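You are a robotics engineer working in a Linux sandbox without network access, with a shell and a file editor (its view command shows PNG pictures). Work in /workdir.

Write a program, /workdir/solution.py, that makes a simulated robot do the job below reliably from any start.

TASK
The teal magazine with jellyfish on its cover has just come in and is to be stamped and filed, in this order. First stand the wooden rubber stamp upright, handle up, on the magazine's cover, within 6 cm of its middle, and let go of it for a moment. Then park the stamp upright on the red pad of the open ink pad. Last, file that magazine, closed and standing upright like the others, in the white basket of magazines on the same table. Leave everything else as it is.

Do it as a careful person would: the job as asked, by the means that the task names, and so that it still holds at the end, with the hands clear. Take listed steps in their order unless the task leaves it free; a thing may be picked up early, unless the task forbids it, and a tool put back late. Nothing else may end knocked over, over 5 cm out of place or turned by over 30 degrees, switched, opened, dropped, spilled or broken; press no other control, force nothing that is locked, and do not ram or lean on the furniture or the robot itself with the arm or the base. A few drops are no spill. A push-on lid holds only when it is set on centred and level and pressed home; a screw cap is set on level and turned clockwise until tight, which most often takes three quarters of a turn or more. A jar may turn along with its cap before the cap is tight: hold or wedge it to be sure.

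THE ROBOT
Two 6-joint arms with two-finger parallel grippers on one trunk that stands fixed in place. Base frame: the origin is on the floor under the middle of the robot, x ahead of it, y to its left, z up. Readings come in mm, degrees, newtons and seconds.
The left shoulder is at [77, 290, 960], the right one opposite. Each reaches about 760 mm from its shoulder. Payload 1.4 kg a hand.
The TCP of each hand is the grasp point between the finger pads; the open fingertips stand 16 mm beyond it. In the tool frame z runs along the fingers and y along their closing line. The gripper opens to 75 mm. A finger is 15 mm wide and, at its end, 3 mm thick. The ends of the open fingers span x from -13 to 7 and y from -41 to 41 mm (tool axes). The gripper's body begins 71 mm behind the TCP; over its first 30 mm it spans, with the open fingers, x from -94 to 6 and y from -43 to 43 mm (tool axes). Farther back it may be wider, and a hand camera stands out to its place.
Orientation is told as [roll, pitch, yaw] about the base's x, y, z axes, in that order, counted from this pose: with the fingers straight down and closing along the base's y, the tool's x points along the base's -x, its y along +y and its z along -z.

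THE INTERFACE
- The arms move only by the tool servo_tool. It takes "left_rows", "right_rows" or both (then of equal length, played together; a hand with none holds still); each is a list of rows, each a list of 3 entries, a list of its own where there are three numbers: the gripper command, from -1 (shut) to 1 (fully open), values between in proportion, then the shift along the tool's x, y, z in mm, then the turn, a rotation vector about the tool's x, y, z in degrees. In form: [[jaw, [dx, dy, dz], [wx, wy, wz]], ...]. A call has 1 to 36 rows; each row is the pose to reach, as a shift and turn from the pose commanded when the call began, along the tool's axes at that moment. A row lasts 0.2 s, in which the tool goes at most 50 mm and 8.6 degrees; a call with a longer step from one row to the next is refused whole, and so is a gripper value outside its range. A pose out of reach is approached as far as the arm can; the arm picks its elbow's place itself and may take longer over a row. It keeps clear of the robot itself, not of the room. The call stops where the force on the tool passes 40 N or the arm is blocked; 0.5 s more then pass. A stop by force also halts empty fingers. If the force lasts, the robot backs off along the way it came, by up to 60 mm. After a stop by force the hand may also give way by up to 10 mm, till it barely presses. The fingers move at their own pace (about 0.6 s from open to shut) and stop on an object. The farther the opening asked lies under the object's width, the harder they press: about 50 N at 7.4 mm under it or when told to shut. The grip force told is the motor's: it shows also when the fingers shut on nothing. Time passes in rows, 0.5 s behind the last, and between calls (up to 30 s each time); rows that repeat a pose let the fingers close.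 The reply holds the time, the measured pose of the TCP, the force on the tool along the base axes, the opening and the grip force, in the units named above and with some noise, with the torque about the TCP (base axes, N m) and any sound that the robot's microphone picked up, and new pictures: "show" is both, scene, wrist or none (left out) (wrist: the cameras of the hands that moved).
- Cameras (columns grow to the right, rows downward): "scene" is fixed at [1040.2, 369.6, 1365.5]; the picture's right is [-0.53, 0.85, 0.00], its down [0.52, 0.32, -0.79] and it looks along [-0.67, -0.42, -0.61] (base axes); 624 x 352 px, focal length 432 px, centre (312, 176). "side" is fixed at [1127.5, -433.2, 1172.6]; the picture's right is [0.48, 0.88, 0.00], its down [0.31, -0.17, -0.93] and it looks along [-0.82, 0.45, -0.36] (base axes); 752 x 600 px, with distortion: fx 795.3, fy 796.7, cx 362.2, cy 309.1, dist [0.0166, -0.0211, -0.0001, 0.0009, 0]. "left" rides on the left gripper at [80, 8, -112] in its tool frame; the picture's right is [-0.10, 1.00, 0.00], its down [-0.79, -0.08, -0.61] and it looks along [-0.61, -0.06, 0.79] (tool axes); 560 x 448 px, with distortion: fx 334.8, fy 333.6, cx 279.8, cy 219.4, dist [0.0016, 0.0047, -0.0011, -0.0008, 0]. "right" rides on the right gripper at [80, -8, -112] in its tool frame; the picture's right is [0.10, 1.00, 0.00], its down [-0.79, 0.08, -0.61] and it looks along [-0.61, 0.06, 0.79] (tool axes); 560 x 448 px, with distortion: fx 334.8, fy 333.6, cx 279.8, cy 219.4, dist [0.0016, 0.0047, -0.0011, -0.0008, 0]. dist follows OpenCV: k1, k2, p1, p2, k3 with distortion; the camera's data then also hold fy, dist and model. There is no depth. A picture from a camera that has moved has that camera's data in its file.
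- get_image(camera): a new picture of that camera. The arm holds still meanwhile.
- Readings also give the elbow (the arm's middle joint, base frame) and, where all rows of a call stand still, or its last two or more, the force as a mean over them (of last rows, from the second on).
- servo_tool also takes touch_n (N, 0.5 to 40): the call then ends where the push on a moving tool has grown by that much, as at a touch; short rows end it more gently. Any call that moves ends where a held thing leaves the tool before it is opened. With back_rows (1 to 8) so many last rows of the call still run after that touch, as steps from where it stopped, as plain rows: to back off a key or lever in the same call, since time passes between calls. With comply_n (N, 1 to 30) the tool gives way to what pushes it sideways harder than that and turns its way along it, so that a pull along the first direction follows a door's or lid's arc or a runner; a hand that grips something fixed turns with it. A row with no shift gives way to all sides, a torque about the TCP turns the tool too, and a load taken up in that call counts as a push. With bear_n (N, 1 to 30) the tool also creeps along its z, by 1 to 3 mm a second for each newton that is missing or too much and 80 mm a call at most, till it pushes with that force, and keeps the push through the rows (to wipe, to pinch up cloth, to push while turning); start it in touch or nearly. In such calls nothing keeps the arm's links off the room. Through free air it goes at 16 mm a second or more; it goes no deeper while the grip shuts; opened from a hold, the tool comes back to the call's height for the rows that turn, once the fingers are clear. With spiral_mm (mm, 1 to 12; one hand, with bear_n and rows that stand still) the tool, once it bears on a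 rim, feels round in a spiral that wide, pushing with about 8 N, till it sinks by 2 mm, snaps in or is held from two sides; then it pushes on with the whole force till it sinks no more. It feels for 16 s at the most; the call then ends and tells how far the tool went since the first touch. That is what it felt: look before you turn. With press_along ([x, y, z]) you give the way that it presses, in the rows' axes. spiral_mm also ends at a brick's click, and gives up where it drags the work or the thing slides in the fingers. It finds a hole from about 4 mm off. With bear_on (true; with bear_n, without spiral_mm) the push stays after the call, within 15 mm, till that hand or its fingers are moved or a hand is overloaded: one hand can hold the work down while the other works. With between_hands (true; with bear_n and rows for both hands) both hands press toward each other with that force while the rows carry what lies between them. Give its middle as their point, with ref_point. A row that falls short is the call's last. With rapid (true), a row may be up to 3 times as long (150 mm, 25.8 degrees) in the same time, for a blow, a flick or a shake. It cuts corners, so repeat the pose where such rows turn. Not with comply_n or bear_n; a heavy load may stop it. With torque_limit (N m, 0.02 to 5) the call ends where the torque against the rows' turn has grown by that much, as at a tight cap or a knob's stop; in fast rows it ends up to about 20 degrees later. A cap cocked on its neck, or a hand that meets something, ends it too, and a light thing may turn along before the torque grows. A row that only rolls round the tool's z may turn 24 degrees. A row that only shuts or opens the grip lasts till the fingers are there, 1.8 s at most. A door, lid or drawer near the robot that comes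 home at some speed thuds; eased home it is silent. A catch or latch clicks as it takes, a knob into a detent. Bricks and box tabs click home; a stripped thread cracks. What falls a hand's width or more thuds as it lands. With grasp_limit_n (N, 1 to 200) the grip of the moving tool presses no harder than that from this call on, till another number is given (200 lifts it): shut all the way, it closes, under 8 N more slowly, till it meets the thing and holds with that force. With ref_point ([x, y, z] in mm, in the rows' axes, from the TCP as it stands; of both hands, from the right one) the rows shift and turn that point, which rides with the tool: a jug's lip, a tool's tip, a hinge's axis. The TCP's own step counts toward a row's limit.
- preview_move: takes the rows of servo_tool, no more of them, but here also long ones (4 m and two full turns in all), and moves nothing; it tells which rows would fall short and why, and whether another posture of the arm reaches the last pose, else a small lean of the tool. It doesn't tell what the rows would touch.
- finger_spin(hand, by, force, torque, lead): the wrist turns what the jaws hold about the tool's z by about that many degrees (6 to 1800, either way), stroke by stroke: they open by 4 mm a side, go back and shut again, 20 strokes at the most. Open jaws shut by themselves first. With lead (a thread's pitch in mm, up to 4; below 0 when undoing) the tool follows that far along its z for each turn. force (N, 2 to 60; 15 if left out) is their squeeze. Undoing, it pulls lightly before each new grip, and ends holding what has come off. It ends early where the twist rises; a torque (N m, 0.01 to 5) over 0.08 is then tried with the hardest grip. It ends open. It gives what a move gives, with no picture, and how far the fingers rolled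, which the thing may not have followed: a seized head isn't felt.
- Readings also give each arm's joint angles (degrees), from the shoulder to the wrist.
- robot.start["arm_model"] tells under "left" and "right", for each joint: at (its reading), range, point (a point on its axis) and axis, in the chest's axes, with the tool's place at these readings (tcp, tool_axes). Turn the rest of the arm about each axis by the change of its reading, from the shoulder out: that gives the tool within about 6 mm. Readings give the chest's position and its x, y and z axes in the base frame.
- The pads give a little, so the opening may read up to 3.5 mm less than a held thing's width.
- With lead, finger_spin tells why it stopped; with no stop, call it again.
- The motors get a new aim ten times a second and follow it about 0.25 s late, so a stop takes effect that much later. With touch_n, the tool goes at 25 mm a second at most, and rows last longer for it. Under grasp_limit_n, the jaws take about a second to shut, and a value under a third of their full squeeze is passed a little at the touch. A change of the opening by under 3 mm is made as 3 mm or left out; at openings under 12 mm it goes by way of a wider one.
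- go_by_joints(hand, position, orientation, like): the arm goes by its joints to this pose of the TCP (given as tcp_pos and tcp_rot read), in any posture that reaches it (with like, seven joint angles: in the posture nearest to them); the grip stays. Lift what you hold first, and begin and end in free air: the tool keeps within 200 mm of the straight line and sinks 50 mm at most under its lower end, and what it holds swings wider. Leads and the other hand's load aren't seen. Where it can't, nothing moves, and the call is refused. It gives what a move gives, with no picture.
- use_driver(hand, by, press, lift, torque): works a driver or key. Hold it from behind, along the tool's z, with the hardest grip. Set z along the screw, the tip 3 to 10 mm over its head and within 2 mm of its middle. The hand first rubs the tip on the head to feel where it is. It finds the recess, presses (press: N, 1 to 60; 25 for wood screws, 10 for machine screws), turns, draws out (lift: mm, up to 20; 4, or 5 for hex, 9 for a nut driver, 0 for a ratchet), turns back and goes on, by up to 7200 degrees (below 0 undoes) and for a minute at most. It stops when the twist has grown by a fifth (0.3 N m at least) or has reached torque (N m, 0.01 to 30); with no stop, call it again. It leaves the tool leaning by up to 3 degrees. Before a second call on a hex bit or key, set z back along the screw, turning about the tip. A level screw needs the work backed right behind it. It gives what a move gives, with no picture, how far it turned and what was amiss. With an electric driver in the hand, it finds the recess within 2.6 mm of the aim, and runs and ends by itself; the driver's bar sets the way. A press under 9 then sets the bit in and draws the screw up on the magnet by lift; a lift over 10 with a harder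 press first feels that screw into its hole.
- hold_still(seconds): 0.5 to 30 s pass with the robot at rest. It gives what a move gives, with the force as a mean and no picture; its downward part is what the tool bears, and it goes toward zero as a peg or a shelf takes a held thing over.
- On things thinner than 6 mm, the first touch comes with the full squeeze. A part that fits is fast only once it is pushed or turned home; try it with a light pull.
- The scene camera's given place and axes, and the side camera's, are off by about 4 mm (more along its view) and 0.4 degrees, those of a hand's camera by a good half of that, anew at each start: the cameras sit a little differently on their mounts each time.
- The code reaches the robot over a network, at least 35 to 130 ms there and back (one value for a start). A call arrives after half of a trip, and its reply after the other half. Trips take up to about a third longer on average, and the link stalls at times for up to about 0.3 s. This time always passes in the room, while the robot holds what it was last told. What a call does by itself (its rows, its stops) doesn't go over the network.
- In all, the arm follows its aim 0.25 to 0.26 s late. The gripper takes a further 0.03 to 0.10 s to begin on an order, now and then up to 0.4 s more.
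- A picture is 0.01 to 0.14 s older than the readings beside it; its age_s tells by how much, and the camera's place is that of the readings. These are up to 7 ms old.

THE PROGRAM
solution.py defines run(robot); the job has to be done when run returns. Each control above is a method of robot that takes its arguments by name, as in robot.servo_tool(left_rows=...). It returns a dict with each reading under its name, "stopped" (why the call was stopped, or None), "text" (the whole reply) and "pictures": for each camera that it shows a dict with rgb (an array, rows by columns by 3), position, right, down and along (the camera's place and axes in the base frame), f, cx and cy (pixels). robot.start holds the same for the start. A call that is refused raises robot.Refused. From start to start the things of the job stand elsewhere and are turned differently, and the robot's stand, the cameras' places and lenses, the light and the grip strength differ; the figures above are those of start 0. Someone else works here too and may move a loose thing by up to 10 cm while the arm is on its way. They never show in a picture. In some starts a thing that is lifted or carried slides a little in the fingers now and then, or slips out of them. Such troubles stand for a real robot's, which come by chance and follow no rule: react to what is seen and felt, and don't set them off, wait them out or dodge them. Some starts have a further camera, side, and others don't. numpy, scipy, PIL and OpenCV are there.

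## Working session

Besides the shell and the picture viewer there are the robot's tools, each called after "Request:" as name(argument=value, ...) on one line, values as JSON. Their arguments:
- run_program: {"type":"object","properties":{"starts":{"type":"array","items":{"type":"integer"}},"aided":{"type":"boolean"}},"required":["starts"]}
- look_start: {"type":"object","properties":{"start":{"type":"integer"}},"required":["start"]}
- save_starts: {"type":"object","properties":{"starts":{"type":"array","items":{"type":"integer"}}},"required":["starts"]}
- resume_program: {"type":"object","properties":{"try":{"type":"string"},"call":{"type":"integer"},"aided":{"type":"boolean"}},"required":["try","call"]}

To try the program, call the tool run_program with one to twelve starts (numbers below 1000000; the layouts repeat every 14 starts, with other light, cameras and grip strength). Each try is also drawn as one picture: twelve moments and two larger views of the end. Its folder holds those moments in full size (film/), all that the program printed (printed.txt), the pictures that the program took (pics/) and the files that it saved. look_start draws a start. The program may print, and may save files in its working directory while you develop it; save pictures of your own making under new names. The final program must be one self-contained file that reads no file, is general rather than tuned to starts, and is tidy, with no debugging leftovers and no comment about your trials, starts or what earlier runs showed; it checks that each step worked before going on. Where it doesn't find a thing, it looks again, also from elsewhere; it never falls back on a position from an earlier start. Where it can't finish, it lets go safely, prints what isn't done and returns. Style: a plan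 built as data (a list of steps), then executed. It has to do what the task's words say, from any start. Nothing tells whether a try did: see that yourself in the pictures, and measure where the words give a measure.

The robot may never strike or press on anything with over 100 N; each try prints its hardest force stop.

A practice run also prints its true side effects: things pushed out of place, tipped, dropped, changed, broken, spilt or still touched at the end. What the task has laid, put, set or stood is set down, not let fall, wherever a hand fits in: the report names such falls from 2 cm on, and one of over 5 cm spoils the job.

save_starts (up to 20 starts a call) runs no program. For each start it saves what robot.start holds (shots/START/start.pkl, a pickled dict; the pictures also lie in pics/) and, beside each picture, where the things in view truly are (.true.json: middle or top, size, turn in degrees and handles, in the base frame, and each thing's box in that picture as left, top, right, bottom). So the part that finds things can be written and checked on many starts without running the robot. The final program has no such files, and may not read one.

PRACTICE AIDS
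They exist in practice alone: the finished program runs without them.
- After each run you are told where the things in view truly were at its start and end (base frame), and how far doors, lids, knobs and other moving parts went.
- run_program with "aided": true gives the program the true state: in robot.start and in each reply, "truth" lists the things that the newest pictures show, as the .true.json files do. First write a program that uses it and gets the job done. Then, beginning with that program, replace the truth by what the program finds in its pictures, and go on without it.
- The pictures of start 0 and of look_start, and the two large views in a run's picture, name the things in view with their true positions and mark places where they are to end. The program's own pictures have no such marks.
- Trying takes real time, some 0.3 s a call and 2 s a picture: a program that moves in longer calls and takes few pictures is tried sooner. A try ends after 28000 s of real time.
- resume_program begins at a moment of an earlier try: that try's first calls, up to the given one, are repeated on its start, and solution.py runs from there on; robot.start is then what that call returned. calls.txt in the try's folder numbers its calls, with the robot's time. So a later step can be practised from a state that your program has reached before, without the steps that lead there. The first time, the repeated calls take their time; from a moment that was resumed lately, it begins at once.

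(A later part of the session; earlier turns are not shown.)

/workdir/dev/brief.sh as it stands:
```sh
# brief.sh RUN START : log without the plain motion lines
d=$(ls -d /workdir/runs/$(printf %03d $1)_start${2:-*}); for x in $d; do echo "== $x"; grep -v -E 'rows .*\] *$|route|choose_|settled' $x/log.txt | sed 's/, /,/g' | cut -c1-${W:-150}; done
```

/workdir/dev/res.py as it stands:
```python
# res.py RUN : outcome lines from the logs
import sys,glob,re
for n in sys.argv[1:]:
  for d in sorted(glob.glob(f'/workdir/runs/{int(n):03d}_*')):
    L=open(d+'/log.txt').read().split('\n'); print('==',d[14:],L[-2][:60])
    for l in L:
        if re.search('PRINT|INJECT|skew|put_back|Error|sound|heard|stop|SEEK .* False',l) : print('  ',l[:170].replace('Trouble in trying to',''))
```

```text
truly, at the start (base frame, mm): rubber stamp middle [431.0, 91.0, 759.0], turned 77.0 degrees; magazine middle [560.0, -60.0, 819.0], turned 0.0 degrees; ink pad top [524.0, -269.0, 734.0], turned 91.0 degrees; white plastic basket top [480.0, 250.0, 723.0], turned 0.0 degrees; magazine middle [481.0, 332.0, 858.0], turned 0.0 degrees; front half of issue one middle [481.0, 330.0, 858.0], turned to -0.0 degrees (shut 0.0, open 178.0); magazine middle [480.0, 317.0, 860.0], turned 0.0 degrees; magazine middle [476.0, 308.0, 864.0], turned 0.0 degrees; magazine middle [481.0, 322.0, 856.0], turned 0.0 degrees; front half of issue four middle [480.0, 315.0, 861.0], turned to -0.0 degrees (shut 0.0, open 178.0); front half of issue six middle [476.0, 305.0, 865.0], turned to -0.0 degrees (shut 0.0, open 178.0); front half of issue three middle [481.0, 319.0, 856.0], turned to -0.0 degrees (shut 0.0, open 178.0); magazine middle [491.0, 328.0, 863.0], turned 0.0 degrees; front half of issue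 two middle [491.0, 325.0, 864.0], turned to -0.0 degrees (shut 0.0, open 178.0); magazine middle [479.0, 311.0, 853.0], turned 0.0 degrees; front half of issue five middle [479.0, 309.0, 854.0], turned to -0.0 degrees (shut 0.0, open 178.0)
truly, at the end (base frame, mm): rubber stamp middle [521.0, -268.0, 773.0], turned 91.0 degrees; magazine middle [481.0, 245.0, 855.0], turned 0.0 degrees; ink pad top [524.0, -269.0, 734.0], turned 91.0 degrees; magazine middle [476.0, 308.0, 864.0], turned 0.0 degrees; front half of issue six middle [476.0, 306.0, 865.0], turned to -0.0 degrees (shut 0.0, open 178.0); magazine middle [480.0, 318.0, 860.0], turned 0.0 degrees; front half of issue four middle [480.0, 315.0, 861.0], turned to -0.0 degrees (shut 0.0, open 178.0); magazine middle [491.0, 328.0, 863.0], turned 0.0 degrees; front half of issue two middle [491.0, 326.0, 864.0], turned to -0.0 degrees (shut 0.0, open 178.0); magazine middle [477.0, 298.0, 862.0], turned 0.0 degrees; front half of issue eight middle [477.0, 295.0, 862.0], turned to -0.0 degrees (shut 0.0, open 178.0); front half of issue three middle [481.0, 319.0, 856.0], turned to -0.0 degrees (shut 0.0, open 178.0); front half of issue seven middle [481.0, 299.0, 857.0], turned to -0.0 degrees (shut 0.0, open 178.0); magazine middle [483.0, 287.0, 859.0], turned 0.0 degrees; front half of issue ten middle [483.0, 285.0, 860.0], turned to -0.0 degrees (shut 0.0, open 178.0); magazine middle [479.0, 276.0, 858.0], turned 0.0 degrees
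truly, parts that move: front half of issue one turns from 0 (shut) to 178 (open) degrees: -0 at the start, -0 to -0 on the way, -0 at the end; front half of issue four turns from 0 (shut) to 178 (open) degrees: -0 at the start, -0 to -0 on the way, -0 at the end; front half of issue six turns from 0 (shut) to 178 (open) degrees: -0 at the start, -0 to -0 on the way, -0 at the end; front half of issue three turns from 0 (shut) to 178 (open) degrees: -0 at the start, -0 to -0 on the way, -0 at the end; front half of issue two turns from 0 (shut) to 178 (open) degrees: -0 at the start, -0 to -0 on the way, -0 at the end; front half of issue five turns from 0 (shut) to 178 (open) degrees: -0 at the start, -0 to -0 on the way, -0 at the end; front half of issue eight turns from 0 (shut) to 178 (open) degrees: -0 at the start, -0 to -0 on the way, -0 at the end; front half of issue fourteen turns from 0 (shut) to 178 (open) degrees: -0 at the start, -0 to -0 on the way, -0 at the end

start 204: the program ran to its end; ended at 270 s after 113 calls; force stops 0; side effects: none; picture: runs/019_start204/film.png
truly, at the start (base frame, mm): rubber stamp middle [377.0, 163.0, 759.0], turned -158.0 degrees; magazine middle [560.0, -10.0, 819.0], turned 0.0 degrees; ink pad top [410.0, -276.0, 734.0], turned -121.0 degrees; white plastic basket top [480.0, 300.0, 723.0], turned 0.0 degrees; front half of issue thirteen middle [482.0, 301.0, 857.0], turned to -0.0 degrees (shut 0.0, open 178.0); magazine middle [482.0, 304.0, 856.0], turned 0.0 degrees; front half of issue twelve middle [487.0, 313.0, 858.0], turned to -0.0 degrees (shut 0.0, open 178.0); front half of issue eleven middle [479.0, 324.0, 859.0], turned to -0.0 degrees (shut 0.0, open 178.0); magazine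 middle [487.0, 315.0, 857.0], turned 0.0 degrees; magazine middle [479.0, 326.0, 858.0], turned 0.0 degrees; front half of issue ten middle [483.0, 335.0, 860.0], turned to -0.0 degrees (shut 0.0, open 178.0); front half of issue eight middle [477.0, 345.0, 862.0], turned to -0.0 degrees (shut 0.0, open 178.0); magazine middle [483.0, 337.0, 859.0], turned 0.0 degrees; magazine middle [477.0, 348.0, 862.0], turned 0.0 degrees; front half of issue nine middle [482.0, 339.0, 855.0], turned to -0.0 degrees (shut 0.0, open 178.0); magazine middle [482.0, 342.0, 855.0], turned 0.0 degrees
truly, at the end (base frame, mm): rubber stamp middle [410.0, -276.0, 773.0], turned -121.0 degrees; magazine middle [482.0, 295.0, 855.0], turned 0.0 degrees; ink pad top [410.0, -276.0, 734.0], turned -121.0 degrees; front half of issue six middle [476.0, 356.0, 865.0], turned to -0.0 degrees (shut 0.0, open 178.0); magazine middle [476.0, 358.0, 864.0], turned 0.0 degrees; magazine middle [477.0, 348.0, 862.0], turned 0.0 degrees; front half of issue eight middle [477.0, 345.0, 862.0], turned to -0.0 degrees (shut 0.0, open 178.0); front half of issue four middle [480.0, 365.0, 861.0], turned to -0.0 degrees (shut 0.0, open 178.0); front half of issue two middle [491.0, 375.0, 864.0], turned to -0.0 degrees (shut 0.0, open 178.0); magazine middle [491.0, 378.0, 863.0], turned 0.0 degrees; front half of issue three middle [481.0, 369.0, 856.0], turned to -0.0 degrees (shut 0.0, open 178.0); magazine middle [483.0, 337.0, 859.0], turned 0.0 degrees; front half of issue ten middle [483.0, 335.0, 860.0], turned to -0.0 degrees (shut 0.0, open 178.0); magazine middle [479.0, 326.0, 858.0], turned 0.0 degrees; front half of issue eleven middle [479.0, 324.0, 859.0], turned to -0.0 degrees (shut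 0.0, open 178.0); magazine middle [487.0, 315.0, 857.0], turned 0.0 degrees
truly, parts that move: front half of issue thirteen turns from 0 (shut) to 178 (open) degrees: -0 at the start, -0 to -0 on the way, -0 at the end; front half of issue twelve turns from 0 (shut) to 178 (open) degrees: -0 at the start, -0 to -0 on the way, -0 at the end; front half of issue eleven turns from 0 (shut) to 178 (open) degrees: -0 at the start, -0 to -0 on the way, -0 at the end; front half of issue ten turns from 0 (shut) to 178 (open) degrees: -0 at the start, -0 to -0 on the way, -0 at the end; front half of issue eight turns from 0 (shut) to 178 (open) degrees: -0 at the start, -0 to -0 on the way, -0 at the end; front half of issue nine turns from 0 (shut) to 178 (open) degrees: -0 at the start, -0 to -0 on the way, -0 at the end; front half of issue six turns from 0 (shut) to 178 (open) degrees: -0 at the start, -0 to -0 on the way, -0 at the end; front half of issue four turns from 0 (shut) to 178 (open) degrees: -0 at the start, -0 to -0 on the way, -0 at the end

start 205: the program ran to its end; ended at 267 s after 111 calls; force stops 0; side effects: none; picture: runs/019_start205/film.png
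truly, at the start (base frame, mm): rubber stamp middle [378.0, 136.0, 759.0], turned -23.0 degrees; magazine middle [560.0, -10.0, 819.0], turned 0.0 degrees; ink pad top [439.0, -313.0, 734.0], turned 81.0 degrees; front half of issue thirteen middle [481.0, 301.0, 857.0], turned to -0.0 degrees (shut 0.0, open 178.0); magazine middle [481.0, 304.0, 856.0], turned 0.0 degrees; front half of issue twelve middle [487.0, 313.0, 858.0], turned to -0.0 degrees (shut 0.0, open 178.0); front half of issue eleven middle [479.0, 324.0, 859.0], turned to -0.0 degrees (shut 0.0, open 178.0); magazine middle [487.0, 315.0, 857.0], turned 0.0 degrees; magazine middle [479.0, 326.0, 858.0], turned 0.0 degrees; front half of issue ten middle [483.0, 335.0, 860.0], turned to -0.0 degrees (shut 0.0, open 178.0); magazine middle [483.0, 337.0, 859.0], turned 0.0 degrees; front half of issue eight middle [477.0, 345.0, 862.0], turned to -0.0 degrees (shut 0.0, open 178.0); magazine middle [477.0, 348.0, 862.0], turned 0.0 degrees; front half of issue nine middle [482.0, 339.0, 855.0], turned to -0.0 degrees (shut 0.0, open 178.0); magazine middle [482.0, 342.0, 855.0], turned 0.0 degrees; front half of issue six middle [476.0, 356.0, 865.0], turned to -0.0 degrees (shut 0.0, open 178.0)
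truly, at the end (base frame, mm): rubber stamp middle [439.0, -312.0, 773.0], turned 81.0 degrees; magazine middle [481.0, 294.0, 855.0], turned 0.0 degrees; ink pad top [439.0, -313.0, 734.0], turned 81.0 degrees; magazine middle [476.0, 358.0, 864.0], turned 0.0 degrees; front half of issue six middle [476.0, 356.0, 865.0], turned to -0.0 degrees (shut 0.0, open 178.0); magazine middle [477.0, 348.0, 862.0], turned 0.0 degrees; front half of issue eight middle [477.0, 345.0, 862.0], turned to -0.0 degrees (shut 0.0, open 178.0); front half of issue four middle [480.0, 365.0, 861.0], turned to -0.0 degrees (shut 0.0, open 178.0); magazine middle [480.0, 368.0, 860.0], turned 0.0 degrees; front half of issue two middle [490.0, 376.0, 864.0], turned to -0.0 degrees (shut 0.0, open 178.0); magazine middle [490.0, 378.0, 863.0], turned 0.0 degrees; front half of issue three middle [481.0, 370.0, 856.0], turned to -0.0 degrees (shut 0.0, open 178.0); magazine middle [481.0, 372.0, 856.0], turned 0.0 degrees; magazine middle [481.0, 352.0, 857.0], turned 0.0 degrees; front half of issue seven middle [481.0, 350.0, 857.0], turned to -0.0 degrees (shut 0.0, open 178.0); front half of issue five middle [479.0, 359.0, 854.0], turned to -0.0 degrees (shut 0.0, open 178.0)
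truly, parts that move: front half of issue thirteen turns from 0 (shut) to 178 (open) degrees: -0 at the start, -0 to -0 on the way, -0 at the end; front half of issue twelve turns from 0 (shut) to 178 (open) degrees: -0 at the start, -0 to -0 on the way, -0 at the end; front half of issue eleven turns from 0 (shut) to 178 (open) degrees: -0 at the start, -0 to -0 on the way, -0 at the end; front half of issue ten turns from 0 (shut) to 178 (open) degrees: -0 at the start, -0 to -0 on the way, -0 at the end; front half of issue eight turns from 0 (shut) to 178 (open) degrees: -0 at the start, -0 to -0 on the way, -0 at the end; front half of issue nine turns from 0 (shut) to 178 (open) degrees: -0 at the start, -0 to -0 on the way, -0 at the end; front half of issue six turns from 0 (shut) to 178 (open) degrees: -0 at the start, -0 to -0 on the way, -0 at the end; front half of issue four turns from 0 (shut) to 178 (open) degrees: -0 at the start, -0 to -0 on the way, -0 at the end

start 206: the program ran to its end; ended at 300 s after 121 calls; force stops 0; side effects: none; picture: runs/019_start206/film.png
truly, at the start (base frame, mm): rubber stamp middle [445.0, 70.0, 759.0], turned 154.0 degrees; magazine middle [560.0, -110.0, 819.0], turned 0.0 degrees; ink pad top [436.0, -299.0, 734.0], turned -88.0 degrees; white plastic basket top [480.0, 200.0, 723.0], turned 0.0 degrees; magazine middle [481.0, 282.0, 858.0], turned 0.0 degrees; front half of issue one middle [481.0, 280.0, 858.0], turned to -0.0 degrees (shut 0.0, open 178.0); magazine middle [491.0, 278.0, 863.0], turned 0.0 degrees; magazine middle [480.0, 267.0, 860.0], turned 0.0 degrees; magazine middle [481.0, 272.0, 856.0], turned 0.0 degrees; front half of issue two middle [491.0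, 275.0, 864.0], turned to -0.0 degrees (shut 0.0, open 178.0); magazine middle [476.0, 258.0, 864.0], turned 0.0 degrees; front half of issue four middle [480.0, 265.0, 861.0], turned to -0.0 degrees (shut 0.0, open 178.0); front half of issue three middle [481.0, 269.0, 856.0], turned to -0.0 degrees (shut 0.0, open 178.0); front half of issue six middle [476.0, 255.0, 865.0], turned to -0.0 degrees (shut 0.0, open 178.0); magazine middle [479.0, 261.0, 853.0], turned 0.0 degrees; front half of issue five middle [479.0, 259.0, 854.0], turned to -0.0 degrees (shut 0.0, open 178.0)
truly, at the end (base frame, mm): rubber stamp middle [442.0, -297.0, 773.0], turned 92.0 degrees; magazine middle [477.0, 194.0, 855.0], turned 0.0 degrees; ink pad top [436.0, -299.0, 734.0], turned -88.0 degrees; white plastic basket top [480.0, 200.0, 723.0], turned 0.0 degrees; magazine middle [481.0, 282.0, 858.0], turned 0.0 degrees; front half of issue one middle [481.0, 280.0, 858.0], turned to -0.0 degrees (shut 0.0, open 178.0); magazine middle [476.0, 258.0, 864.0], turned 0.0 degrees; front half of issue six middle [476.0, 256.0, 865.0], turned to -0.0 degrees (shut 0.0, open 178.0); magazine middle [480.0, 268.0, 860.0], turned 0.0 degrees; magazine middle [491.0, 278.0, 863.0], turned 0.0 degrees; front half of issue four middle [480.0, 265.0, 861.0], turned to -0.0 degrees (shut 0.0, open 178.0); front half of issue two middle [491.0, 276.0, 864.0], turned to -0.0 degrees (shut 0.0, open 178.0); magazine middle [481.0, 272.0, 856.0], turned 0.0 degrees; front half of issue three middle [481.0, 269.0, 856.0], turned to -0.0 degrees (shut 0.0, open 178.0); magazine middle [477.0, 248.0, 862.0], turned 0.0 degrees; front half of issue eight middle [477.0, 245.0, 862.0], turned to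 -0.0 degrees (shut 0.0, open 178.0)
truly, parts that move: front half of issue one turns from 0 (shut) to 178 (open) degrees: -0 at the start, -0 to -0 on the way, -0 at the end; front half of issue two turns from 0 (shut) to 178 (open) degrees: -0 at the start, -0 to -0 on the way, -0 at the end; front half of issue four turns from 0 (shut) to 178 (open) degrees: -0 at the start, -0 to -0 on the way, -0 at the end; front half of issue three turns from 0 (shut) to 178 (open) degrees: -0 at the start, -0 to -0 on the way, -0 at the end; front half of issue six turns from 0 (shut) to 178 (open) degrees: -0 at the start, -0 to -0 on the way, -0 at the end; front half of issue five turns from 0 (shut) to 178 (open) degrees: -0 at the start, -0 to -0 on the way, -0 at the end; front half of issue eight turns from 0 (shut) to 178 (open) degrees: -0 at the start, -0 to -0 on the way, -0 at the end; front half of issue fourteen turns from 0 (shut) to 178 (open) degrees: -0 at the start, -0 to -0 on the way, -0 at the end
Trouble in trying to file the magazine in the white basket: the basket is not where it was.

start 207: the program ran to its end; ended at 272 s after 116 calls; force stops 0; side effects: none; picture: runs/019_start207/film.png
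truly, at the start (base frame, mm): rubber stamp middle [392.0, 141.0, 759.0], turned 107.0 degrees; magazine middle [610.0, -10.0, 819.0], turned 0.0 degrees; ink pad top [440.0, -280.0, 734.0], turned 145.0 degrees; white plastic basket top [530.0, 300.0, 723.0], turned 0.0 degrees; ink pad middle [419.0, -310.0, 728.0], turned 145.0 degrees; plastic basket middle [560.0, -10.0, 769.0], turned 0.0 degrees; front half of issue fourteen middle [610.0, -10.0, 822.0], turned to -0.0 degrees (shut 0.0, open 178.0); front half of issue thirteen middle [532.0, 301.0, 857.0], turned to -0.0 degrees (shut 0.0, open 178.0); magazine middle [532.0, 304.0, 856.0], turned 0.0 degrees; front half of issue eleven middle [529.0, 324.0, 859.0], turned to -0.0 degrees (shut 0.0, open 178.0); front half of issue twelve middle [537.0, 313.0, 858.0], turned to -0.0 degrees (shut 0.0, open 178.0); magazine middle [537.0, 315.0, 857.0], turned 0.0 degrees; magazine middle [529.0, 326.0, 858.0], turned 0.0 degrees; front half of issue ten middle [533.0, 335.0, 860.0], turned to -0.0 degrees (shut 0.0, open 178.0); front half of issue eight middle [527.0, 345.0, 862.0], turned to -0.0 degrees (shut 0.0, open 178.0); magazine middle [533.0, 337.0, 859.0], turned 0.0 degrees
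truly, at the end (base frame, mm): rubber stamp middle [445.0, -279.0, 773.0], turned -35.0 degrees; magazine middle [531.0, 295.0, 855.0], turned 0.0 degrees; ink pad top [440.0, -280.0, 734.0], turned 145.0 degrees; magazine middle [526.0, 358.0, 864.0], turned 0.0 degrees; front half of issue six middle [526.0, 356.0, 865.0], turned to -0.0 degrees (shut 0.0, open 178.0); magazine middle [527.0, 348.0, 862.0], turned 0.0 degrees; front half of issue eight middle [527.0, 345.0, 862.0], turned to -0.0 degrees (shut 0.0, open 178.0); front half of issue four middle [530.0, 365.0, 861.0], turned to -0.0 degrees (shut 0.0, open 178.0); magazine middle [530.0, 368.0, 860.0], turned 0.0 degrees; front half of issue one middle [531.0, 380.0, 858.0], turned to -0.0 degrees (shut 0.0, open 178.0); magazine middle [531.0, 382.0, 858.0], turned 0.0 degrees; front half of issue three middle [531.0, 369.0, 856.0], turned to -0.0 degrees (shut 0.0, open 178.0); magazine middle [531.0, 372.0, 856.0], turned 0.0 degrees; front half of issue two middle [541.0, 375.0, 864.0], turned to -0.0 degrees (shut 0.0, open 178.0); magazine middle [541.0, 378.0, 863.0], turned 0.0 degrees; magazine middle [531.0, 352.0, 857.0], turned 0.0 degrees
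truly, parts that move: front half of issue fourteen turns from 0 (shut) to 178 (open) degrees: -0 at the start, -0 to -0 on the way, -0 at the end; front half of issue thirteen turns from 0 (shut) to 178 (open) degrees: -0 at the start, -0 to -0 on the way, -0 at the end; front half of issue eleven turns from 0 (shut) to 178 (open) degrees: -0 at the start, -0 to -0 on the way, -0 at the end; front half of issue twelve turns from 0 (shut) to 178 (open) degrees: -0 at the start, -0 to -0 on the way, -0 at the end; front half of issue ten turns from 0 (shut) to 178 (open) degrees: -0 at the start, -0 to -0 on the way, -0 at the end; front half of issue eight turns from 0 (shut) to 178 (open) degrees: -0 at the start, -0 to -0 on the way, -0 at the end; front half of issue six turns from 0 (shut) to 178 (open) degrees: -0 at the start, -0 to -0 on the way, -0 at the end; front half of issue four turns from 0 (shut) to 178 (open) degrees: -0 at the start, -0 to -0 on the way, -0 at the end

start 208: the program ran to its end; ended at 265 s after 113 calls; force stops 0; side effects: none; picture: runs/019_start208/film.png
truly, at the start (base frame, mm): rubber stamp middle [393.0, -12.0, 759.0], turned 96.0 degrees; magazine middle [610.0, -10.0, 819.0], turned 0.0 degrees; ink pad top [488.0, -231.0, 734.0], turned -131.0 degrees; white plastic basket top [530.0, 300.0, 723.0], turned 0.0 degrees; ink pad middle [515.0, -255.0, 728.0], turned -131.0 degrees; plastic basket middle [560.0, -10.0, 769.0], turned 0.0 degrees; front half of issue fourteen middle [610.0, -10.0, 822.0], turned to -0.0 degrees (shut 0.0, open 178.0); front half of issue thirteen middle [532.0, 301.0, 857.0], turned to -0.0 degrees (shut 0.0, open 178.0); magazine middle [532.0, 304.0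, 856.0], turned 0.0 degrees; front half of issue twelve middle [537.0, 313.0, 858.0], turned to -0.0 degrees (shut 0.0, open 178.0); front half of issue eleven middle [529.0, 324.0, 859.0], turned to -0.0 degrees (shut 0.0, open 178.0); magazine middle [537.0, 315.0, 857.0], turned 0.0 degrees; magazine middle [529.0, 326.0, 858.0], turned 0.0 degrees; front half of issue ten middle [533.0, 335.0, 860.0], turned to -0.0 degrees (shut 0.0, open 178.0); front half of issue eight middle [527.0, 345.0, 862.0], turned to -0.0 degrees (shut 0.0, open 178.0); magazine middle [533.0, 337.0, 859.0], turned 0.0 degrees
truly, at the end (base frame, mm): rubber stamp middle [492.0, -232.0, 773.0], turned 48.0 degrees; magazine middle [532.0, 295.0, 855.0], turned 0.0 degrees; ink pad top [488.0, -231.0, 734.0], turned -131.0 degrees; magazine middle [526.0, 358.0, 864.0], turned 0.0 degrees; front half of issue six middle [526.0, 356.0, 865.0], turned to -0.0 degrees (shut 0.0, open 178.0); magazine middle [527.0, 348.0, 862.0], turned 0.0 degrees; front half of issue eight middle [527.0, 345.0, 862.0], turned to -0.0 degrees (shut 0.0, open 178.0); front half of issue four middle [530.0, 365.0, 861.0], turned to -0.0 degrees (shut 0.0, open 178.0); front half of issue three middle [531.0, 369.0, 856.0], turned to -0.0 degrees (shut 0.0, open 178.0); front half of issue two middle [541.0, 376.0, 864.0], turned to -0.0 degrees (shut 0.0, open 178.0); magazine middle [541.0, 378.0, 863.0], turned 0.0 degrees; magazine middle [533.0, 337.0, 859.0], turned 0.0 degrees; magazine middle [529.0, 326.0, 858.0], turned 0.0 degrees; front half of issue ten middle [533.0, 335.0, 860.0], turned to -0.0 degrees (shut 0.0, open 178.0); front half of issue eleven middle [529.0, 324.0, 859.0], turned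 to -0.0 degrees (shut 0.0, open 178.0); magazine middle [537.0, 315.0, 857.0], turned 0.0 degrees
truly, parts that move: front half of issue fourteen turns from 0 (shut) to 178 (open) degrees: -0 at the start, -0 to -0 on the way, -0 at the end; front half of issue thirteen turns from 0 (shut) to 178 (open) degrees: -0 at the start, -0 to -0 on the way, -0 at the end; front half of issue twelve turns from 0 (shut) to 178 (open) degrees: -0 at the start, -0 to -0 on the way, -0 at the end; front half of issue eleven turns from 0 (shut) to 178 (open) degrees: -0 at the start, -0 to -0 on the way, -0 at the end; front half of issue ten turns from 0 (shut) to 178 (open) degrees: -0 at the start, -0 to -0 on the way, -0 at the end; front half of issue eight turns from 0 (shut) to 178 (open) degrees: -0 at the start, -0 to -0 on the way, -0 at the end; front half of issue six turns from 0 (shut) to 178 (open) degrees: -0 at the start, -0 to -0 on the way, -0 at the end; front half of issue four turns from 0 (shut) to 178 (open) degrees: -0 at the start, -0 to -0 on the way, -0 at the end

start 209: the program ran to its end; ended at 291 s after 120 calls; force stops 0; side effects: none; picture: runs/019_start209/film.png
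truly, at the start (base frame, mm): rubber stamp middle [380.0, 144.0, 759.0], turned -46.0 degrees; magazine middle [560.0, -10.0, 819.0], turned 0.0 degrees; ink pad top [461.0, -363.0, 734.0], turned 66.0 degrees; front half of issue thirteen middle [482.0, 301.0, 857.0], turned to -0.0 degrees (shut 0.0, open 178.0); magazine middle [482.0, 304.0, 856.0], turned 0.0 degrees; front half of issue twelve middle [487.0, 313.0, 858.0], turned to -0.0 degrees (shut 0.0, open 178.0); magazine middle [487.0, 315.0, 857.0], turned 0.0 degrees; front half of issue eleven middle [479.0, 324.0, 859.0], turned to -0.0 degrees (shut 0.0, open 178.0); magazine middle [479.0, 326.0, 858.0], turned 0.0 degrees; front half of issue ten middle [483.0, 335.0, 860.0], turned to -0.0 degrees (shut 0.0, open 178.0); magazine middle [483.0, 337.0, 859.0], turned 0.0 degrees; front half of issue eight middle [477.0, 345.0, 862.0], turned to -0.0 degrees (shut 0.0, open 178.0); front half of issue nine middle [482.0, 339.0, 855.0], turned to -0.0 degrees (shut 0.0, open 178.0); magazine middle [477.0, 348.0, 862.0], turned 0.0 degrees; magazine middle [482.0, 342.0, 855.0], turned 0.0 degrees; front half of issue six middle [476.0, 355.0, 865.0], turned to -0.0 degrees (shut 0.0, open 178.0)
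truly, at the end (base frame, mm): rubber stamp middle [462.0, -363.0, 773.0], turned 66.0 degrees; magazine middle [481.0, 295.0, 855.0], turned 0.0 degrees; ink pad top [461.0, -363.0, 734.0], turned 66.0 degrees; front half of issue six middle [476.0, 356.0, 865.0], turned to -0.0 degrees (shut 0.0, open 178.0); magazine middle [476.0, 358.0, 864.0], turned 0.0 degrees; magazine middle [477.0, 348.0, 862.0], turned 0.0 degrees; front half of issue eight middle [477.0, 345.0, 862.0], turned to -0.0 degrees (shut 0.0, open 178.0); front half of issue four middle [480.0, 365.0, 861.0], turned to -0.0 degrees (shut 0.0, open 178.0); magazine middle [480.0, 368.0, 860.0], turned 0.0 degrees; front half of issue two middle [491.0, 375.0, 864.0], turned to -0.0 degrees (shut 0.0, open 178.0); magazine middle [491.0, 378.0, 863.0], turned 0.0 degrees; front half of issue three middle [481.0, 369.0, 856.0], turned to -0.0 degrees (shut 0.0, open 178.0); magazine middle [481.0, 372.0, 856.0], turned 0.0 degrees; magazine middle [481.0, 352.0, 857.0], turned 0.0 degrees; front half of issue seven middle [481.0, 349.0, 857.0], turned to -0.0 degrees (shut 0.0, open 178.0); front half of issue five middle [479.0, 359.0, 854.0], turned to -0.0 degrees (shut 0.0, open 178.0)
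truly, parts that move: front half of issue thirteen turns from 0 (shut) to 178 (open) degrees: -0 at the start, -0 to -0 on the way, -0 at the end; front half of issue twelve turns from 0 (shut) to 178 (open) degrees: -0 at the start, -0 to -0 on the way, -0 at the end; front half of issue eleven turns from 0 (shut) to 178 (open) degrees: -0 at the start, -0 to -0 on the way, -0 at the end; front half of issue ten turns from 0 (shut) to 178 (open) degrees: -0 at the start, -0 to -0 on the way, -0 at the end; front half of issue eight turns from 0 (shut) to 178 (open) degrees: -0 at the start, -0 to -0 on the way, -0 at the end; front half of issue nine turns from 0 (shut) to 178 (open) degrees: -0 at the start, -0 to -0 on the way, -0 at the end; front half of issue six turns from 0 (shut) to 178 (open) degrees: -0 at the start, -0 to -0 on the way, -0 at the end; front half of issue four turns from 0 (shut) to 178 (open) degrees: -0 at the start, -0 to -0 on the way, -0 at the end

start 210: the program ran to its end; ended at 271 s after 114 calls; force stops 0; side effects: none; picture: runs/019_start210/film.png
truly, at the start (base frame, mm): rubber stamp middle [401.0, 120.0, 759.0], turned 18.0 degrees; magazine middle [610.0, -60.0, 819.0], turned 0.0 degrees; ink pad top [470.0, -311.0, 734.0], turned 22.0 degrees; magazine middle [531.0, 332.0, 858.0], turned 0.0 degrees; front half of issue one middle [531.0, 330.0, 858.0], turned to -0.0 degrees (shut 0.0, open 178.0); magazine middle [526.0, 308.0, 864.0], turned 0.0 degrees; magazine middle [530.0, 317.0, 860.0], turned 0.0 degrees; front half of issue six middle [526.0, 305.0, 865.0], turned to -0.0 degrees (shut 0.0, open 178.0); magazine middle [531.0, 322.0, 856.0], turned 0.0 degrees; front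 half of issue four middle [530.0, 315.0, 861.0], turned to -0.0 degrees (shut 0.0, open 178.0); front half of issue three middle [531.0, 319.0, 856.0], turned to -0.0 degrees (shut 0.0, open 178.0); magazine middle [541.0, 328.0, 863.0], turned 0.0 degrees; front half of issue two middle [541.0, 325.0, 864.0], turned to -0.0 degrees (shut 0.0, open 178.0); magazine middle [529.0, 311.0, 853.0], turned 0.0 degrees; front half of issue five middle [529.0, 309.0, 854.0], turned to -0.0 degrees (shut 0.0, open 178.0); magazine middle [527.0, 298.0, 862.0], turned 0.0 degrees
truly, at the end (base frame, mm): rubber stamp middle [473.0, -312.0, 773.0], turned 23.0 degrees; magazine middle [529.0, 245.0, 855.0], turned 0.0 degrees; ink pad top [470.0, -311.0, 734.0], turned 22.0 degrees; magazine middle [526.0, 308.0, 864.0], turned 0.0 degrees; front half of issue six middle [526.0, 306.0, 865.0], turned to -0.0 degrees (shut 0.0, open 178.0); magazine middle [531.0, 332.0, 858.0], turned 0.0 degrees; front half of issue one middle [531.0, 330.0, 858.0], turned to -0.0 degrees (shut 0.0, open 178.0); magazine middle [530.0, 318.0, 860.0], turned 0.0 degrees; front half of issue four middle [530.0, 315.0, 861.0], turned to -0.0 degrees (shut 0.0, open 178.0); magazine middle [527.0, 298.0, 862.0], turned 0.0 degrees; front half of issue eight middle [527.0, 295.0, 862.0], turned to -0.0 degrees (shut 0.0, open 178.0); magazine middle [531.0, 322.0, 856.0], turned 0.0 degrees; magazine middle [541.0, 328.0, 863.0], turned 0.0 degrees; front half of issue three middle [531.0, 319.0, 856.0], turned to -0.0 degrees (shut 0.0, open 178.0); front half of issue two middle [541.0, 325.0, 864.0], turned to -0.0 degrees (shut 0.0, open 178.0); magazine middle [529.0, 312.0, 853.0], turned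 0.0 degrees
truly, parts that move: front half of issue one turns from 0 (shut) to 178 (open) degrees: -0 at the start, -0 to -0 on the way, -0 at the end; front half of issue six turns from 0 (shut) to 178 (open) degrees: -0 at the start, -0 to -0 on the way, -0 at the end; front half of issue four turns from 0 (shut) to 178 (open) degrees: -0 at the start, -0 to -0 on the way, -0 at the end; front half of issue three turns from 0 (shut) to 178 (open) degrees: -0 at the start, -0 to -0 on the way, -0 at the end; front half of issue two turns from 0 (shut) to 178 (open) degrees: -0 at the start, -0 to -0 on the way, -0 at the end; front half of issue five turns from 0 (shut) to 178 (open) degrees: -0 at the start, -0 to -0 on the way, -0 at the end; front half of issue eight turns from 0 (shut) to 178 (open) degrees: -0 at the start, -0 to -0 on the way, -0 at the end; front half of issue fourteen turns from 0 (shut) to 178 (open) degrees: -0 at the start, -0 to -0 on the way, -0 at the end

start 211: the program ran to its end; ended at 293 s after 118 calls; force stops 0; side effects: none; picture: runs/019_start211/film.png
truly, at the start (base frame, mm): rubber stamp middle [342.0, -95.0, 759.0], turned 89.0 degrees; magazine middle [560.0, -60.0, 819.0], turned 0.0 degrees; ink pad top [368.0, -401.0, 734.0], turned -89.0 degrees; front half of issue thirteen middle [482.0, 251.0, 857.0], turned to -0.0 degrees (shut 0.0, open 178.0); magazine middle [482.0, 254.0, 856.0], turned 0.0 degrees; front half of issue fourteen middle [560.0, -60.0, 822.0], turned to -0.0 degrees (shut 0.0, open 178.0); front half of issue twelve middle [487.0, 263.0, 858.0], turned to -0.0 degrees (shut 0.0, open 178.0); front half of issue eleven middle [479.0, 274.0, 859.0],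 turned to -0.0 degrees (shut 0.0, open 178.0); magazine middle [487.0, 265.0, 857.0], turned 0.0 degrees; magazine middle [479.0, 276.0, 858.0], turned 0.0 degrees; plastic basket middle [510.0, -60.0, 769.0], turned 0.0 degrees; ink pad middle [404.0, -400.0, 728.0], turned -89.0 degrees; front half of issue ten middle [483.0, 285.0, 860.0], turned to -0.0 degrees (shut 0.0, open 178.0); magazine middle [483.0, 287.0, 859.0], turned 0.0 degrees; front half of issue eight middle [477.0, 295.0, 862.0], turned to -0.0 degrees (shut 0.0, open 178.0); magazine middle [477.0, 298.0, 862.0], turned 0.0 degrees
truly, at the end (base frame, mm): rubber stamp middle [372.0, -401.0, 773.0], turned 90.0 degrees; magazine middle [480.0, 245.0, 855.0], turned 0.0 degrees; ink pad top [368.0, -401.0, 734.0], turned -89.0 degrees; magazine middle [476.0, 308.0, 864.0], turned 0.0 degrees; front half of issue six middle [476.0, 306.0, 865.0], turned to -0.0 degrees (shut 0.0, open 178.0); magazine middle [480.0, 318.0, 860.0], turned 0.0 degrees; front half of issue four middle [480.0, 315.0, 861.0], turned to -0.0 degrees (shut 0.0, open 178.0); magazine middle [491.0, 328.0, 863.0], turned 0.0 degrees; front half of issue two middle [491.0, 326.0, 864.0], turned to -0.0 degrees (shut 0.0, open 178.0); magazine middle [477.0, 298.0, 862.0], turned 0.0 degrees; front half of issue eight middle [477.0, 295.0, 862.0], turned to -0.0 degrees (shut 0.0, open 178.0); magazine middle [481.0, 322.0, 856.0], turned 0.0 degrees; front half of issue three middle [481.0, 319.0, 856.0], turned to -0.0 degrees (shut 0.0, open 178.0); magazine middle [479.0, 312.0, 853.0], turned 0.0 degrees; front half of issue five middle [479.0, 309.0, 854.0], turned to -0.0 degrees (shut 0.0, open 178.0); magazine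 middle [481.0, 302.0, 857.0], turned 0.0 degrees
truly, parts that move: front half of issue thirteen turns from 0 (shut) to 178 (open) degrees: -0 at the start, -0 to -0 on the way, -0 at the end; front half of issue fourteen turns from 0 (shut) to 178 (open) degrees: -0 at the start, -0 to -0 on the way, -0 at the end; front half of issue twelve turns from 0 (shut) to 178 (open) degrees: -0 at the start, -0 to -0 on the way, -0 at the end; front half of issue eleven turns from 0 (shut) to 178 (open) degrees: -0 at the start, -0 to -0 on the way, -0 at the end; front half of issue ten turns from 0 (shut) to 178 (open) degrees: -0 at the start, -0 to -0 on the way, -0 at the end; front half of issue eight turns from 0 (shut) to 178 (open) degrees: -0 at the start, -0 to -0 on the way, -0 at the end; front half of issue six turns from 0 (shut) to 178 (open) degrees: -0 at the start, -0 to -0 on the way, -0 at the end; front half of issue one turns from 0 (shut) to 178 (open) degrees: -0 at the start, -0 to -0 on the way, -0 at the end
```

```bash
cd /workdir/dev; python3 res.py 19 | grep -v END | grep -v 'SEEK' ; W=130 sh brief.sh 19 202 | sed -n 12,52p;  W=130 sh brief.sh 19 206 | tail -32
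```

```text
   [ 25  80.8] PRINT  stand the stamp on the magazine's cover: the stamp or the magazine has shifted.
   [ 31  90.0] PRINT  stand the stamp on the magazine's cover: the stamp or the magazine has shifted.
   [ 91 221.6] PRINT  file the magazine in the white basket: the basket is not where it was.
[  0   0.0] OBS2 left mag+75/0.77 bas+41/0.90 tra+37/0.70 sta+83/0.81
[  0   0.0] locate pad
[  3  13.5] OBS3 right mag+14/0.93 tra-7/0.71 pad+65/1.00
[  3  13.5] locate stamp
[  5  20.8]   SEEK right stamp  True [327.3,-27.2,718.9] 0 2s
[  5  20.8] OBS4 right mag!35/0.37 bas+21/0.81 tra+48/0.71 sta+91/0.74
[  5  20.8] take_stamp magazine
[  9  51.5] OBS5 left bas-10/0.50 tra+43/0.70 sta+104/0.64
[ 11  54.7] OBS6 left tra+50/0.86 sta+103/0.60
[ 13  57.5] OBS7 left tra+46/0.85 sta+104/0.62
[ 16  61.9] OBS8 left tra+35/0.63 sta+104/0.62
[ 20  69.3] OBS9 left tra+29/0.69 sta+88/0.74
[ 21  69.3] OBS10 scene mag+189/0.70 bas+49/0.84 tra+45/0.89 pad+65/1.00 sta+52/0.83
[ 21  69.3] set_stamp magazine
[ 24  80.8] OBS11 left mag+27/0.96 tra-10/1.00 pad+48/0.96 sta+93/0.57
[ 25  80.8] OBS12 scene mag+179/0.68 bas+49/0.86 tra+36/0.78 pad+65/1.00 sta!91/0.34
[ 25  80.8] PRINT Trouble in trying to stand the stamp on the magazine's cover: the stamp or the magazine has shifted.
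[ 25  80.8] recover
[ 26  84.8] take_stamp magazine
[ 26  84.8] set_stamp magazine
[ 27  84.8] OBS13 left mag+27/0.96 tra-10/1.00 pad+47/0.96 sta+95/0.62
[ 28  84.8] OBS14 scene mag+179/0.69 bas+49/0.86 tra+36/0.83 pad+65/1.00 sta!92/0.29
[ 30  90.0] OBS15 left mag+23/0.83 tra-11/1.00 sta+88/0.60
[ 31  90.0] OBS16 scene mag+142/0.80 bas+32/0.78 tra+36/0.81 pad+65/1.00 sta+83/0.78
[ 31  90.0] PRINT Trouble in trying to stand the stamp on the magazine's cover: the stamp or the magazine has shifted.
[ 31  90.0] recover
[ 32  93.4] take_stamp magazine
[ 32  93.4] set_stamp magazine
[ 33  93.4] OBS17 left mag+22/0.82 tra-11/1.00 sta+89/0.60
[ 34  93.4] OBS18 scene mag+141/0.81 bas+30/0.77 tra+36/0.75 pad+65/1.00 sta+84/0.81
[ 36  97.7] OBS19 left mag+75/0.95 tra+12/0.83 pad-5/1.00 sta+89/0.58
[ 37  97.7] OBS20 scene mag+153/0.74 bas+37/0.81 tra+35/0.80 pad+65/1.00 sta+74/0.80
[ 39 101.6] OBS21 left mag+67/0.91 tra-11/0.91 sta+89/0.60
[ 40 101.6] OBS22 scene mag+145/0.77 bas+37/0.78 tra+34/0.88 pad+65/1.00 sta+73/0.85
[ 45 112.7] OBS23 left mag+82/0.82 tra+15/0.53 sta+102/0.64
[ 46 112.7] OBS24 scene mag+149/0.74 bas+32/0.75 tra+40/0.78 pad+65/1.00 sta+96/0.82
[ 46 112.7] take_stamp pad
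[ 50 144.1] OBS25 right mag+112/0.96 tra-1/1.00 sta+104/0.79
[ 52 146.5] OBS26 right mag+88/0.99 sta+106/0.82
[ 54 149.4] OBS27 right mag+88/1.00 sta+110/0.82
[ 56 152.3] OBS28 right mag+72/0.99 sta+109/0.81
[ 73 180.3] OBS35 left tra-10/0.90
[ 74 180.3] OBS36 scene mag+189/0.84 bas+49/0.86 tra+30/1.00 pad+40/1.00 sta+71/0.69
[ 76 183.7] OBS37 left tra+19/0.58
[ 77 183.7] OBS38 scene mag+189/0.83 bas+49/0.86 tra+30/1.00 pad+40/1.00 sta+71/0.77
[ 79 187.1] OBS39 left tra+16/0.62
[ 80 187.1] OBS40 scene mag+186/0.82 bas+49/0.86 tra+30/1.00 pad+40/1.00 sta+71/0.79
[ 86 203.1] OBS41 scene mag+176/0.90 bas+49/0.86 tra+41/0.85 pad+30/1.00 sta+63/0.83
[ 86 203.1] file_magazine
[ 90 221.6] OBS42 right mag+138/0.99
[ 91 221.6]   SEEK scene basket  False False False 1s
[ 91 221.6] OBS43 scene mag+176/0.84 bas!27/0.48 tra+101/0.98 pad+57/1.00 sta+87/0.90
[ 91 221.6] PRINT Trouble in trying to file the magazine in the white basket: the basket is not where it was.
[ 91 221.6] recover
[ 92 226.5] take_magazine
[ 92 226.5] file_magazine
[ 92 226.5] locate basket
[ 94 234.5] OBS44 right mag+90/0.98 bas+45/0.80 tra-7/1.00
[ 98 251.1] OBS45 right mag+140/0.96
[ 99 251.1]   SEEK scene basket  False False False 1s
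[ 99 251.1] OBS46 scene mag+176/0.81 bas!27/0.44 tra+101/1.00 pad+57/1.00 sta+87/0.87
[101 258.1] OBS47 right mag+154/0.92 bas+47/0.96
[102 258.1] OBS48 scene mag+174/0.59 bas+45/0.82 tra+101/1.00 pad+57/1.00 sta+87/0.91
[104 261.6] OBS49 right mag+156/0.91 bas+48/0.94
[105 261.6] OBS50 scene mag!175/0.55 bas+46/0.85 tra+101/1.00 pad+57/1.00 sta+87/0.87
[108 269.9] OBS51 right mag+138/0.91 bas+48/0.94
[109 269.9] OBS52 scene mag+175/0.58 bas+46/0.85 tra+101/1.00 pad+57/1.00 sta+88/0.89
[115 284.8] OBS53 right mag+134/0.96 bas+50/0.90
[116 284.8] OBS54 scene mag+180/0.79 bas+49/0.86 tra+101/1.00 pad+57/1.00 sta+88/0.90
[117 284.8] OBS55 right mag+135/0.93 bas+50/0.90
[118 284.8] OBS56 scene mag+180/0.79 bas+49/0.86 tra+101/0.98 pad+57/1.00 sta+88/0.91
[118 284.8] clear_hands
[121 299.9] END
```

```bash
cd /workdir/dev && cat show.py | head -20; python3 show.py 19 202 8 11 12 15 16 21
```

```text
import sys,glob
from dv import *
d=glob.glob(f'/workdir/runs/{int(sys.argv[1]):03d}_start{sys.argv[2]}')[0]
ims=[]
for a in sys.argv[3:]:
    I=cv2.imread(f'{d}/obs{int(a):02d}.jpg'); 
    if I.shape[1]>560: I=cv2.resize(I,(560,316))
    I=I[:370].copy(); cv2.putText(I,a,(5,20),0,.7,(255,255,255),2); ims.append(I)
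sheet(ims,2)
```

View /workdir/view/a.png

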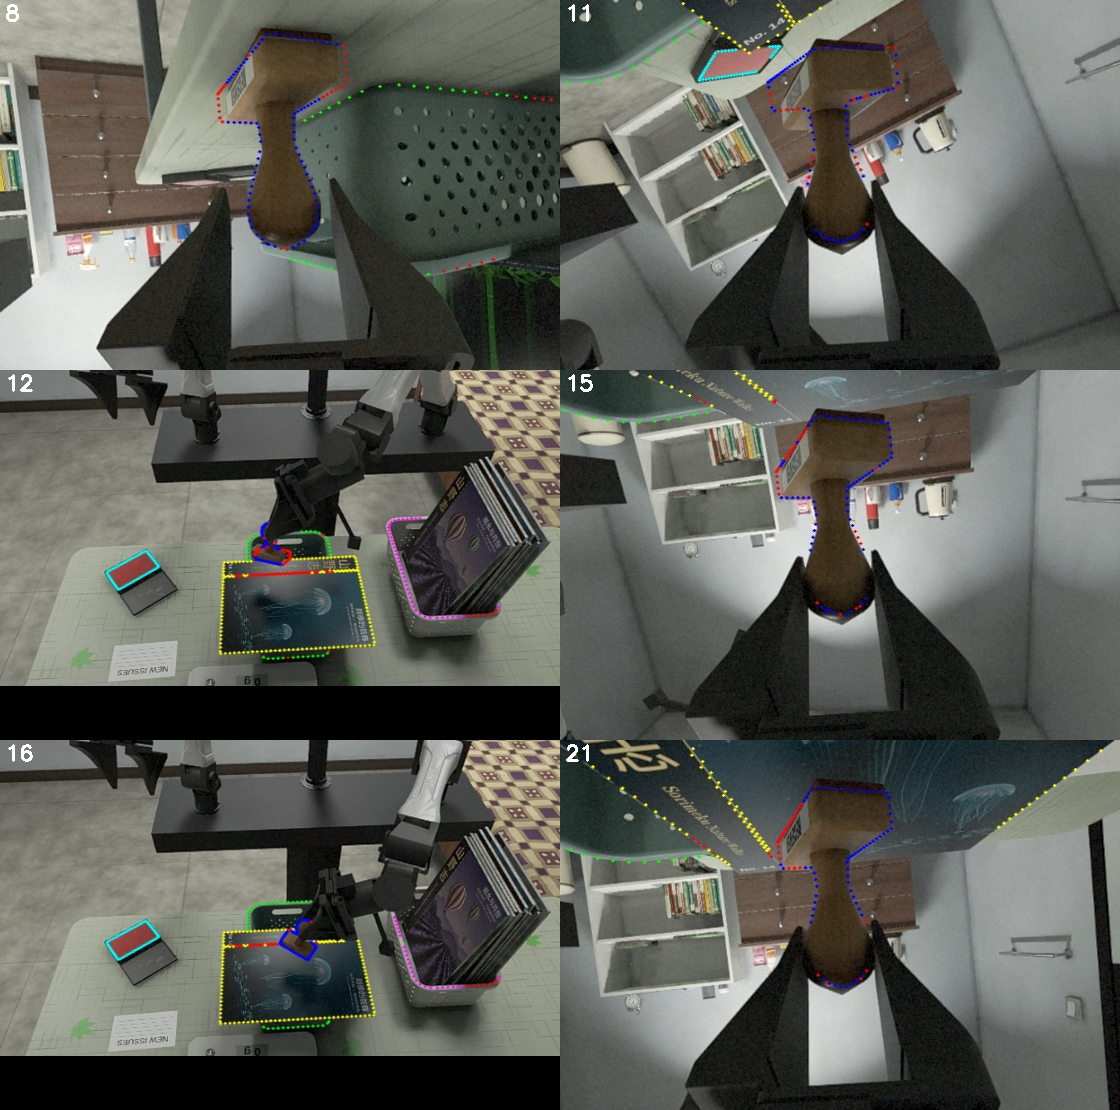

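```bash
cd /workdir/dev && python3 -m pyflakes core.py 2>&1 | head; awk 'length>115{print FILENAME": "FNR": "length}' p?_*.py; wc core.py; python3 - <<'EOF'
import ast,re
src=open('core.py').read(); t=ast.parse(src)
names=set()
for n in ast.walk(t):
    if isinstance(n,(ast.FunctionDef,ast.ClassDef)): names.add(n.name)
for n in t.body:
    if isinstance(n,ast.Assign):
        for x in ast.walk(n.targets[0]):
            if isinstance(x,ast.Name): names.add(x.id)
for n in sorted(names):
    c=len(re.findall(r'\b'+n+r'\b',src))
    if c<2: print('unused',n)
for f in ast.walk(t):
    if isinstance(f,ast.FunctionDef):
        st={x.id for x in ast.walk(f) if isinstance(x,ast.Name) and isinstance(x.ctx,ast.Store)}|{a.arg for a in f.args.args}
        ld={x.id for x in ast.walk(f) if isinstance(x,ast.Name) and isinstance(x.ctx,ast.Load)}
        if st-ld-{'_','self'}: print(f.name,st-ld)
EOF
```

```text
python3.13: No module named pyflakes
p3_vision.py: 349: 124
p4_motion.py: 7: 118
p5_job.py: 322: 120
p5_job.py: 346: 117
 1518  9126 75491 core.py
unused run
```

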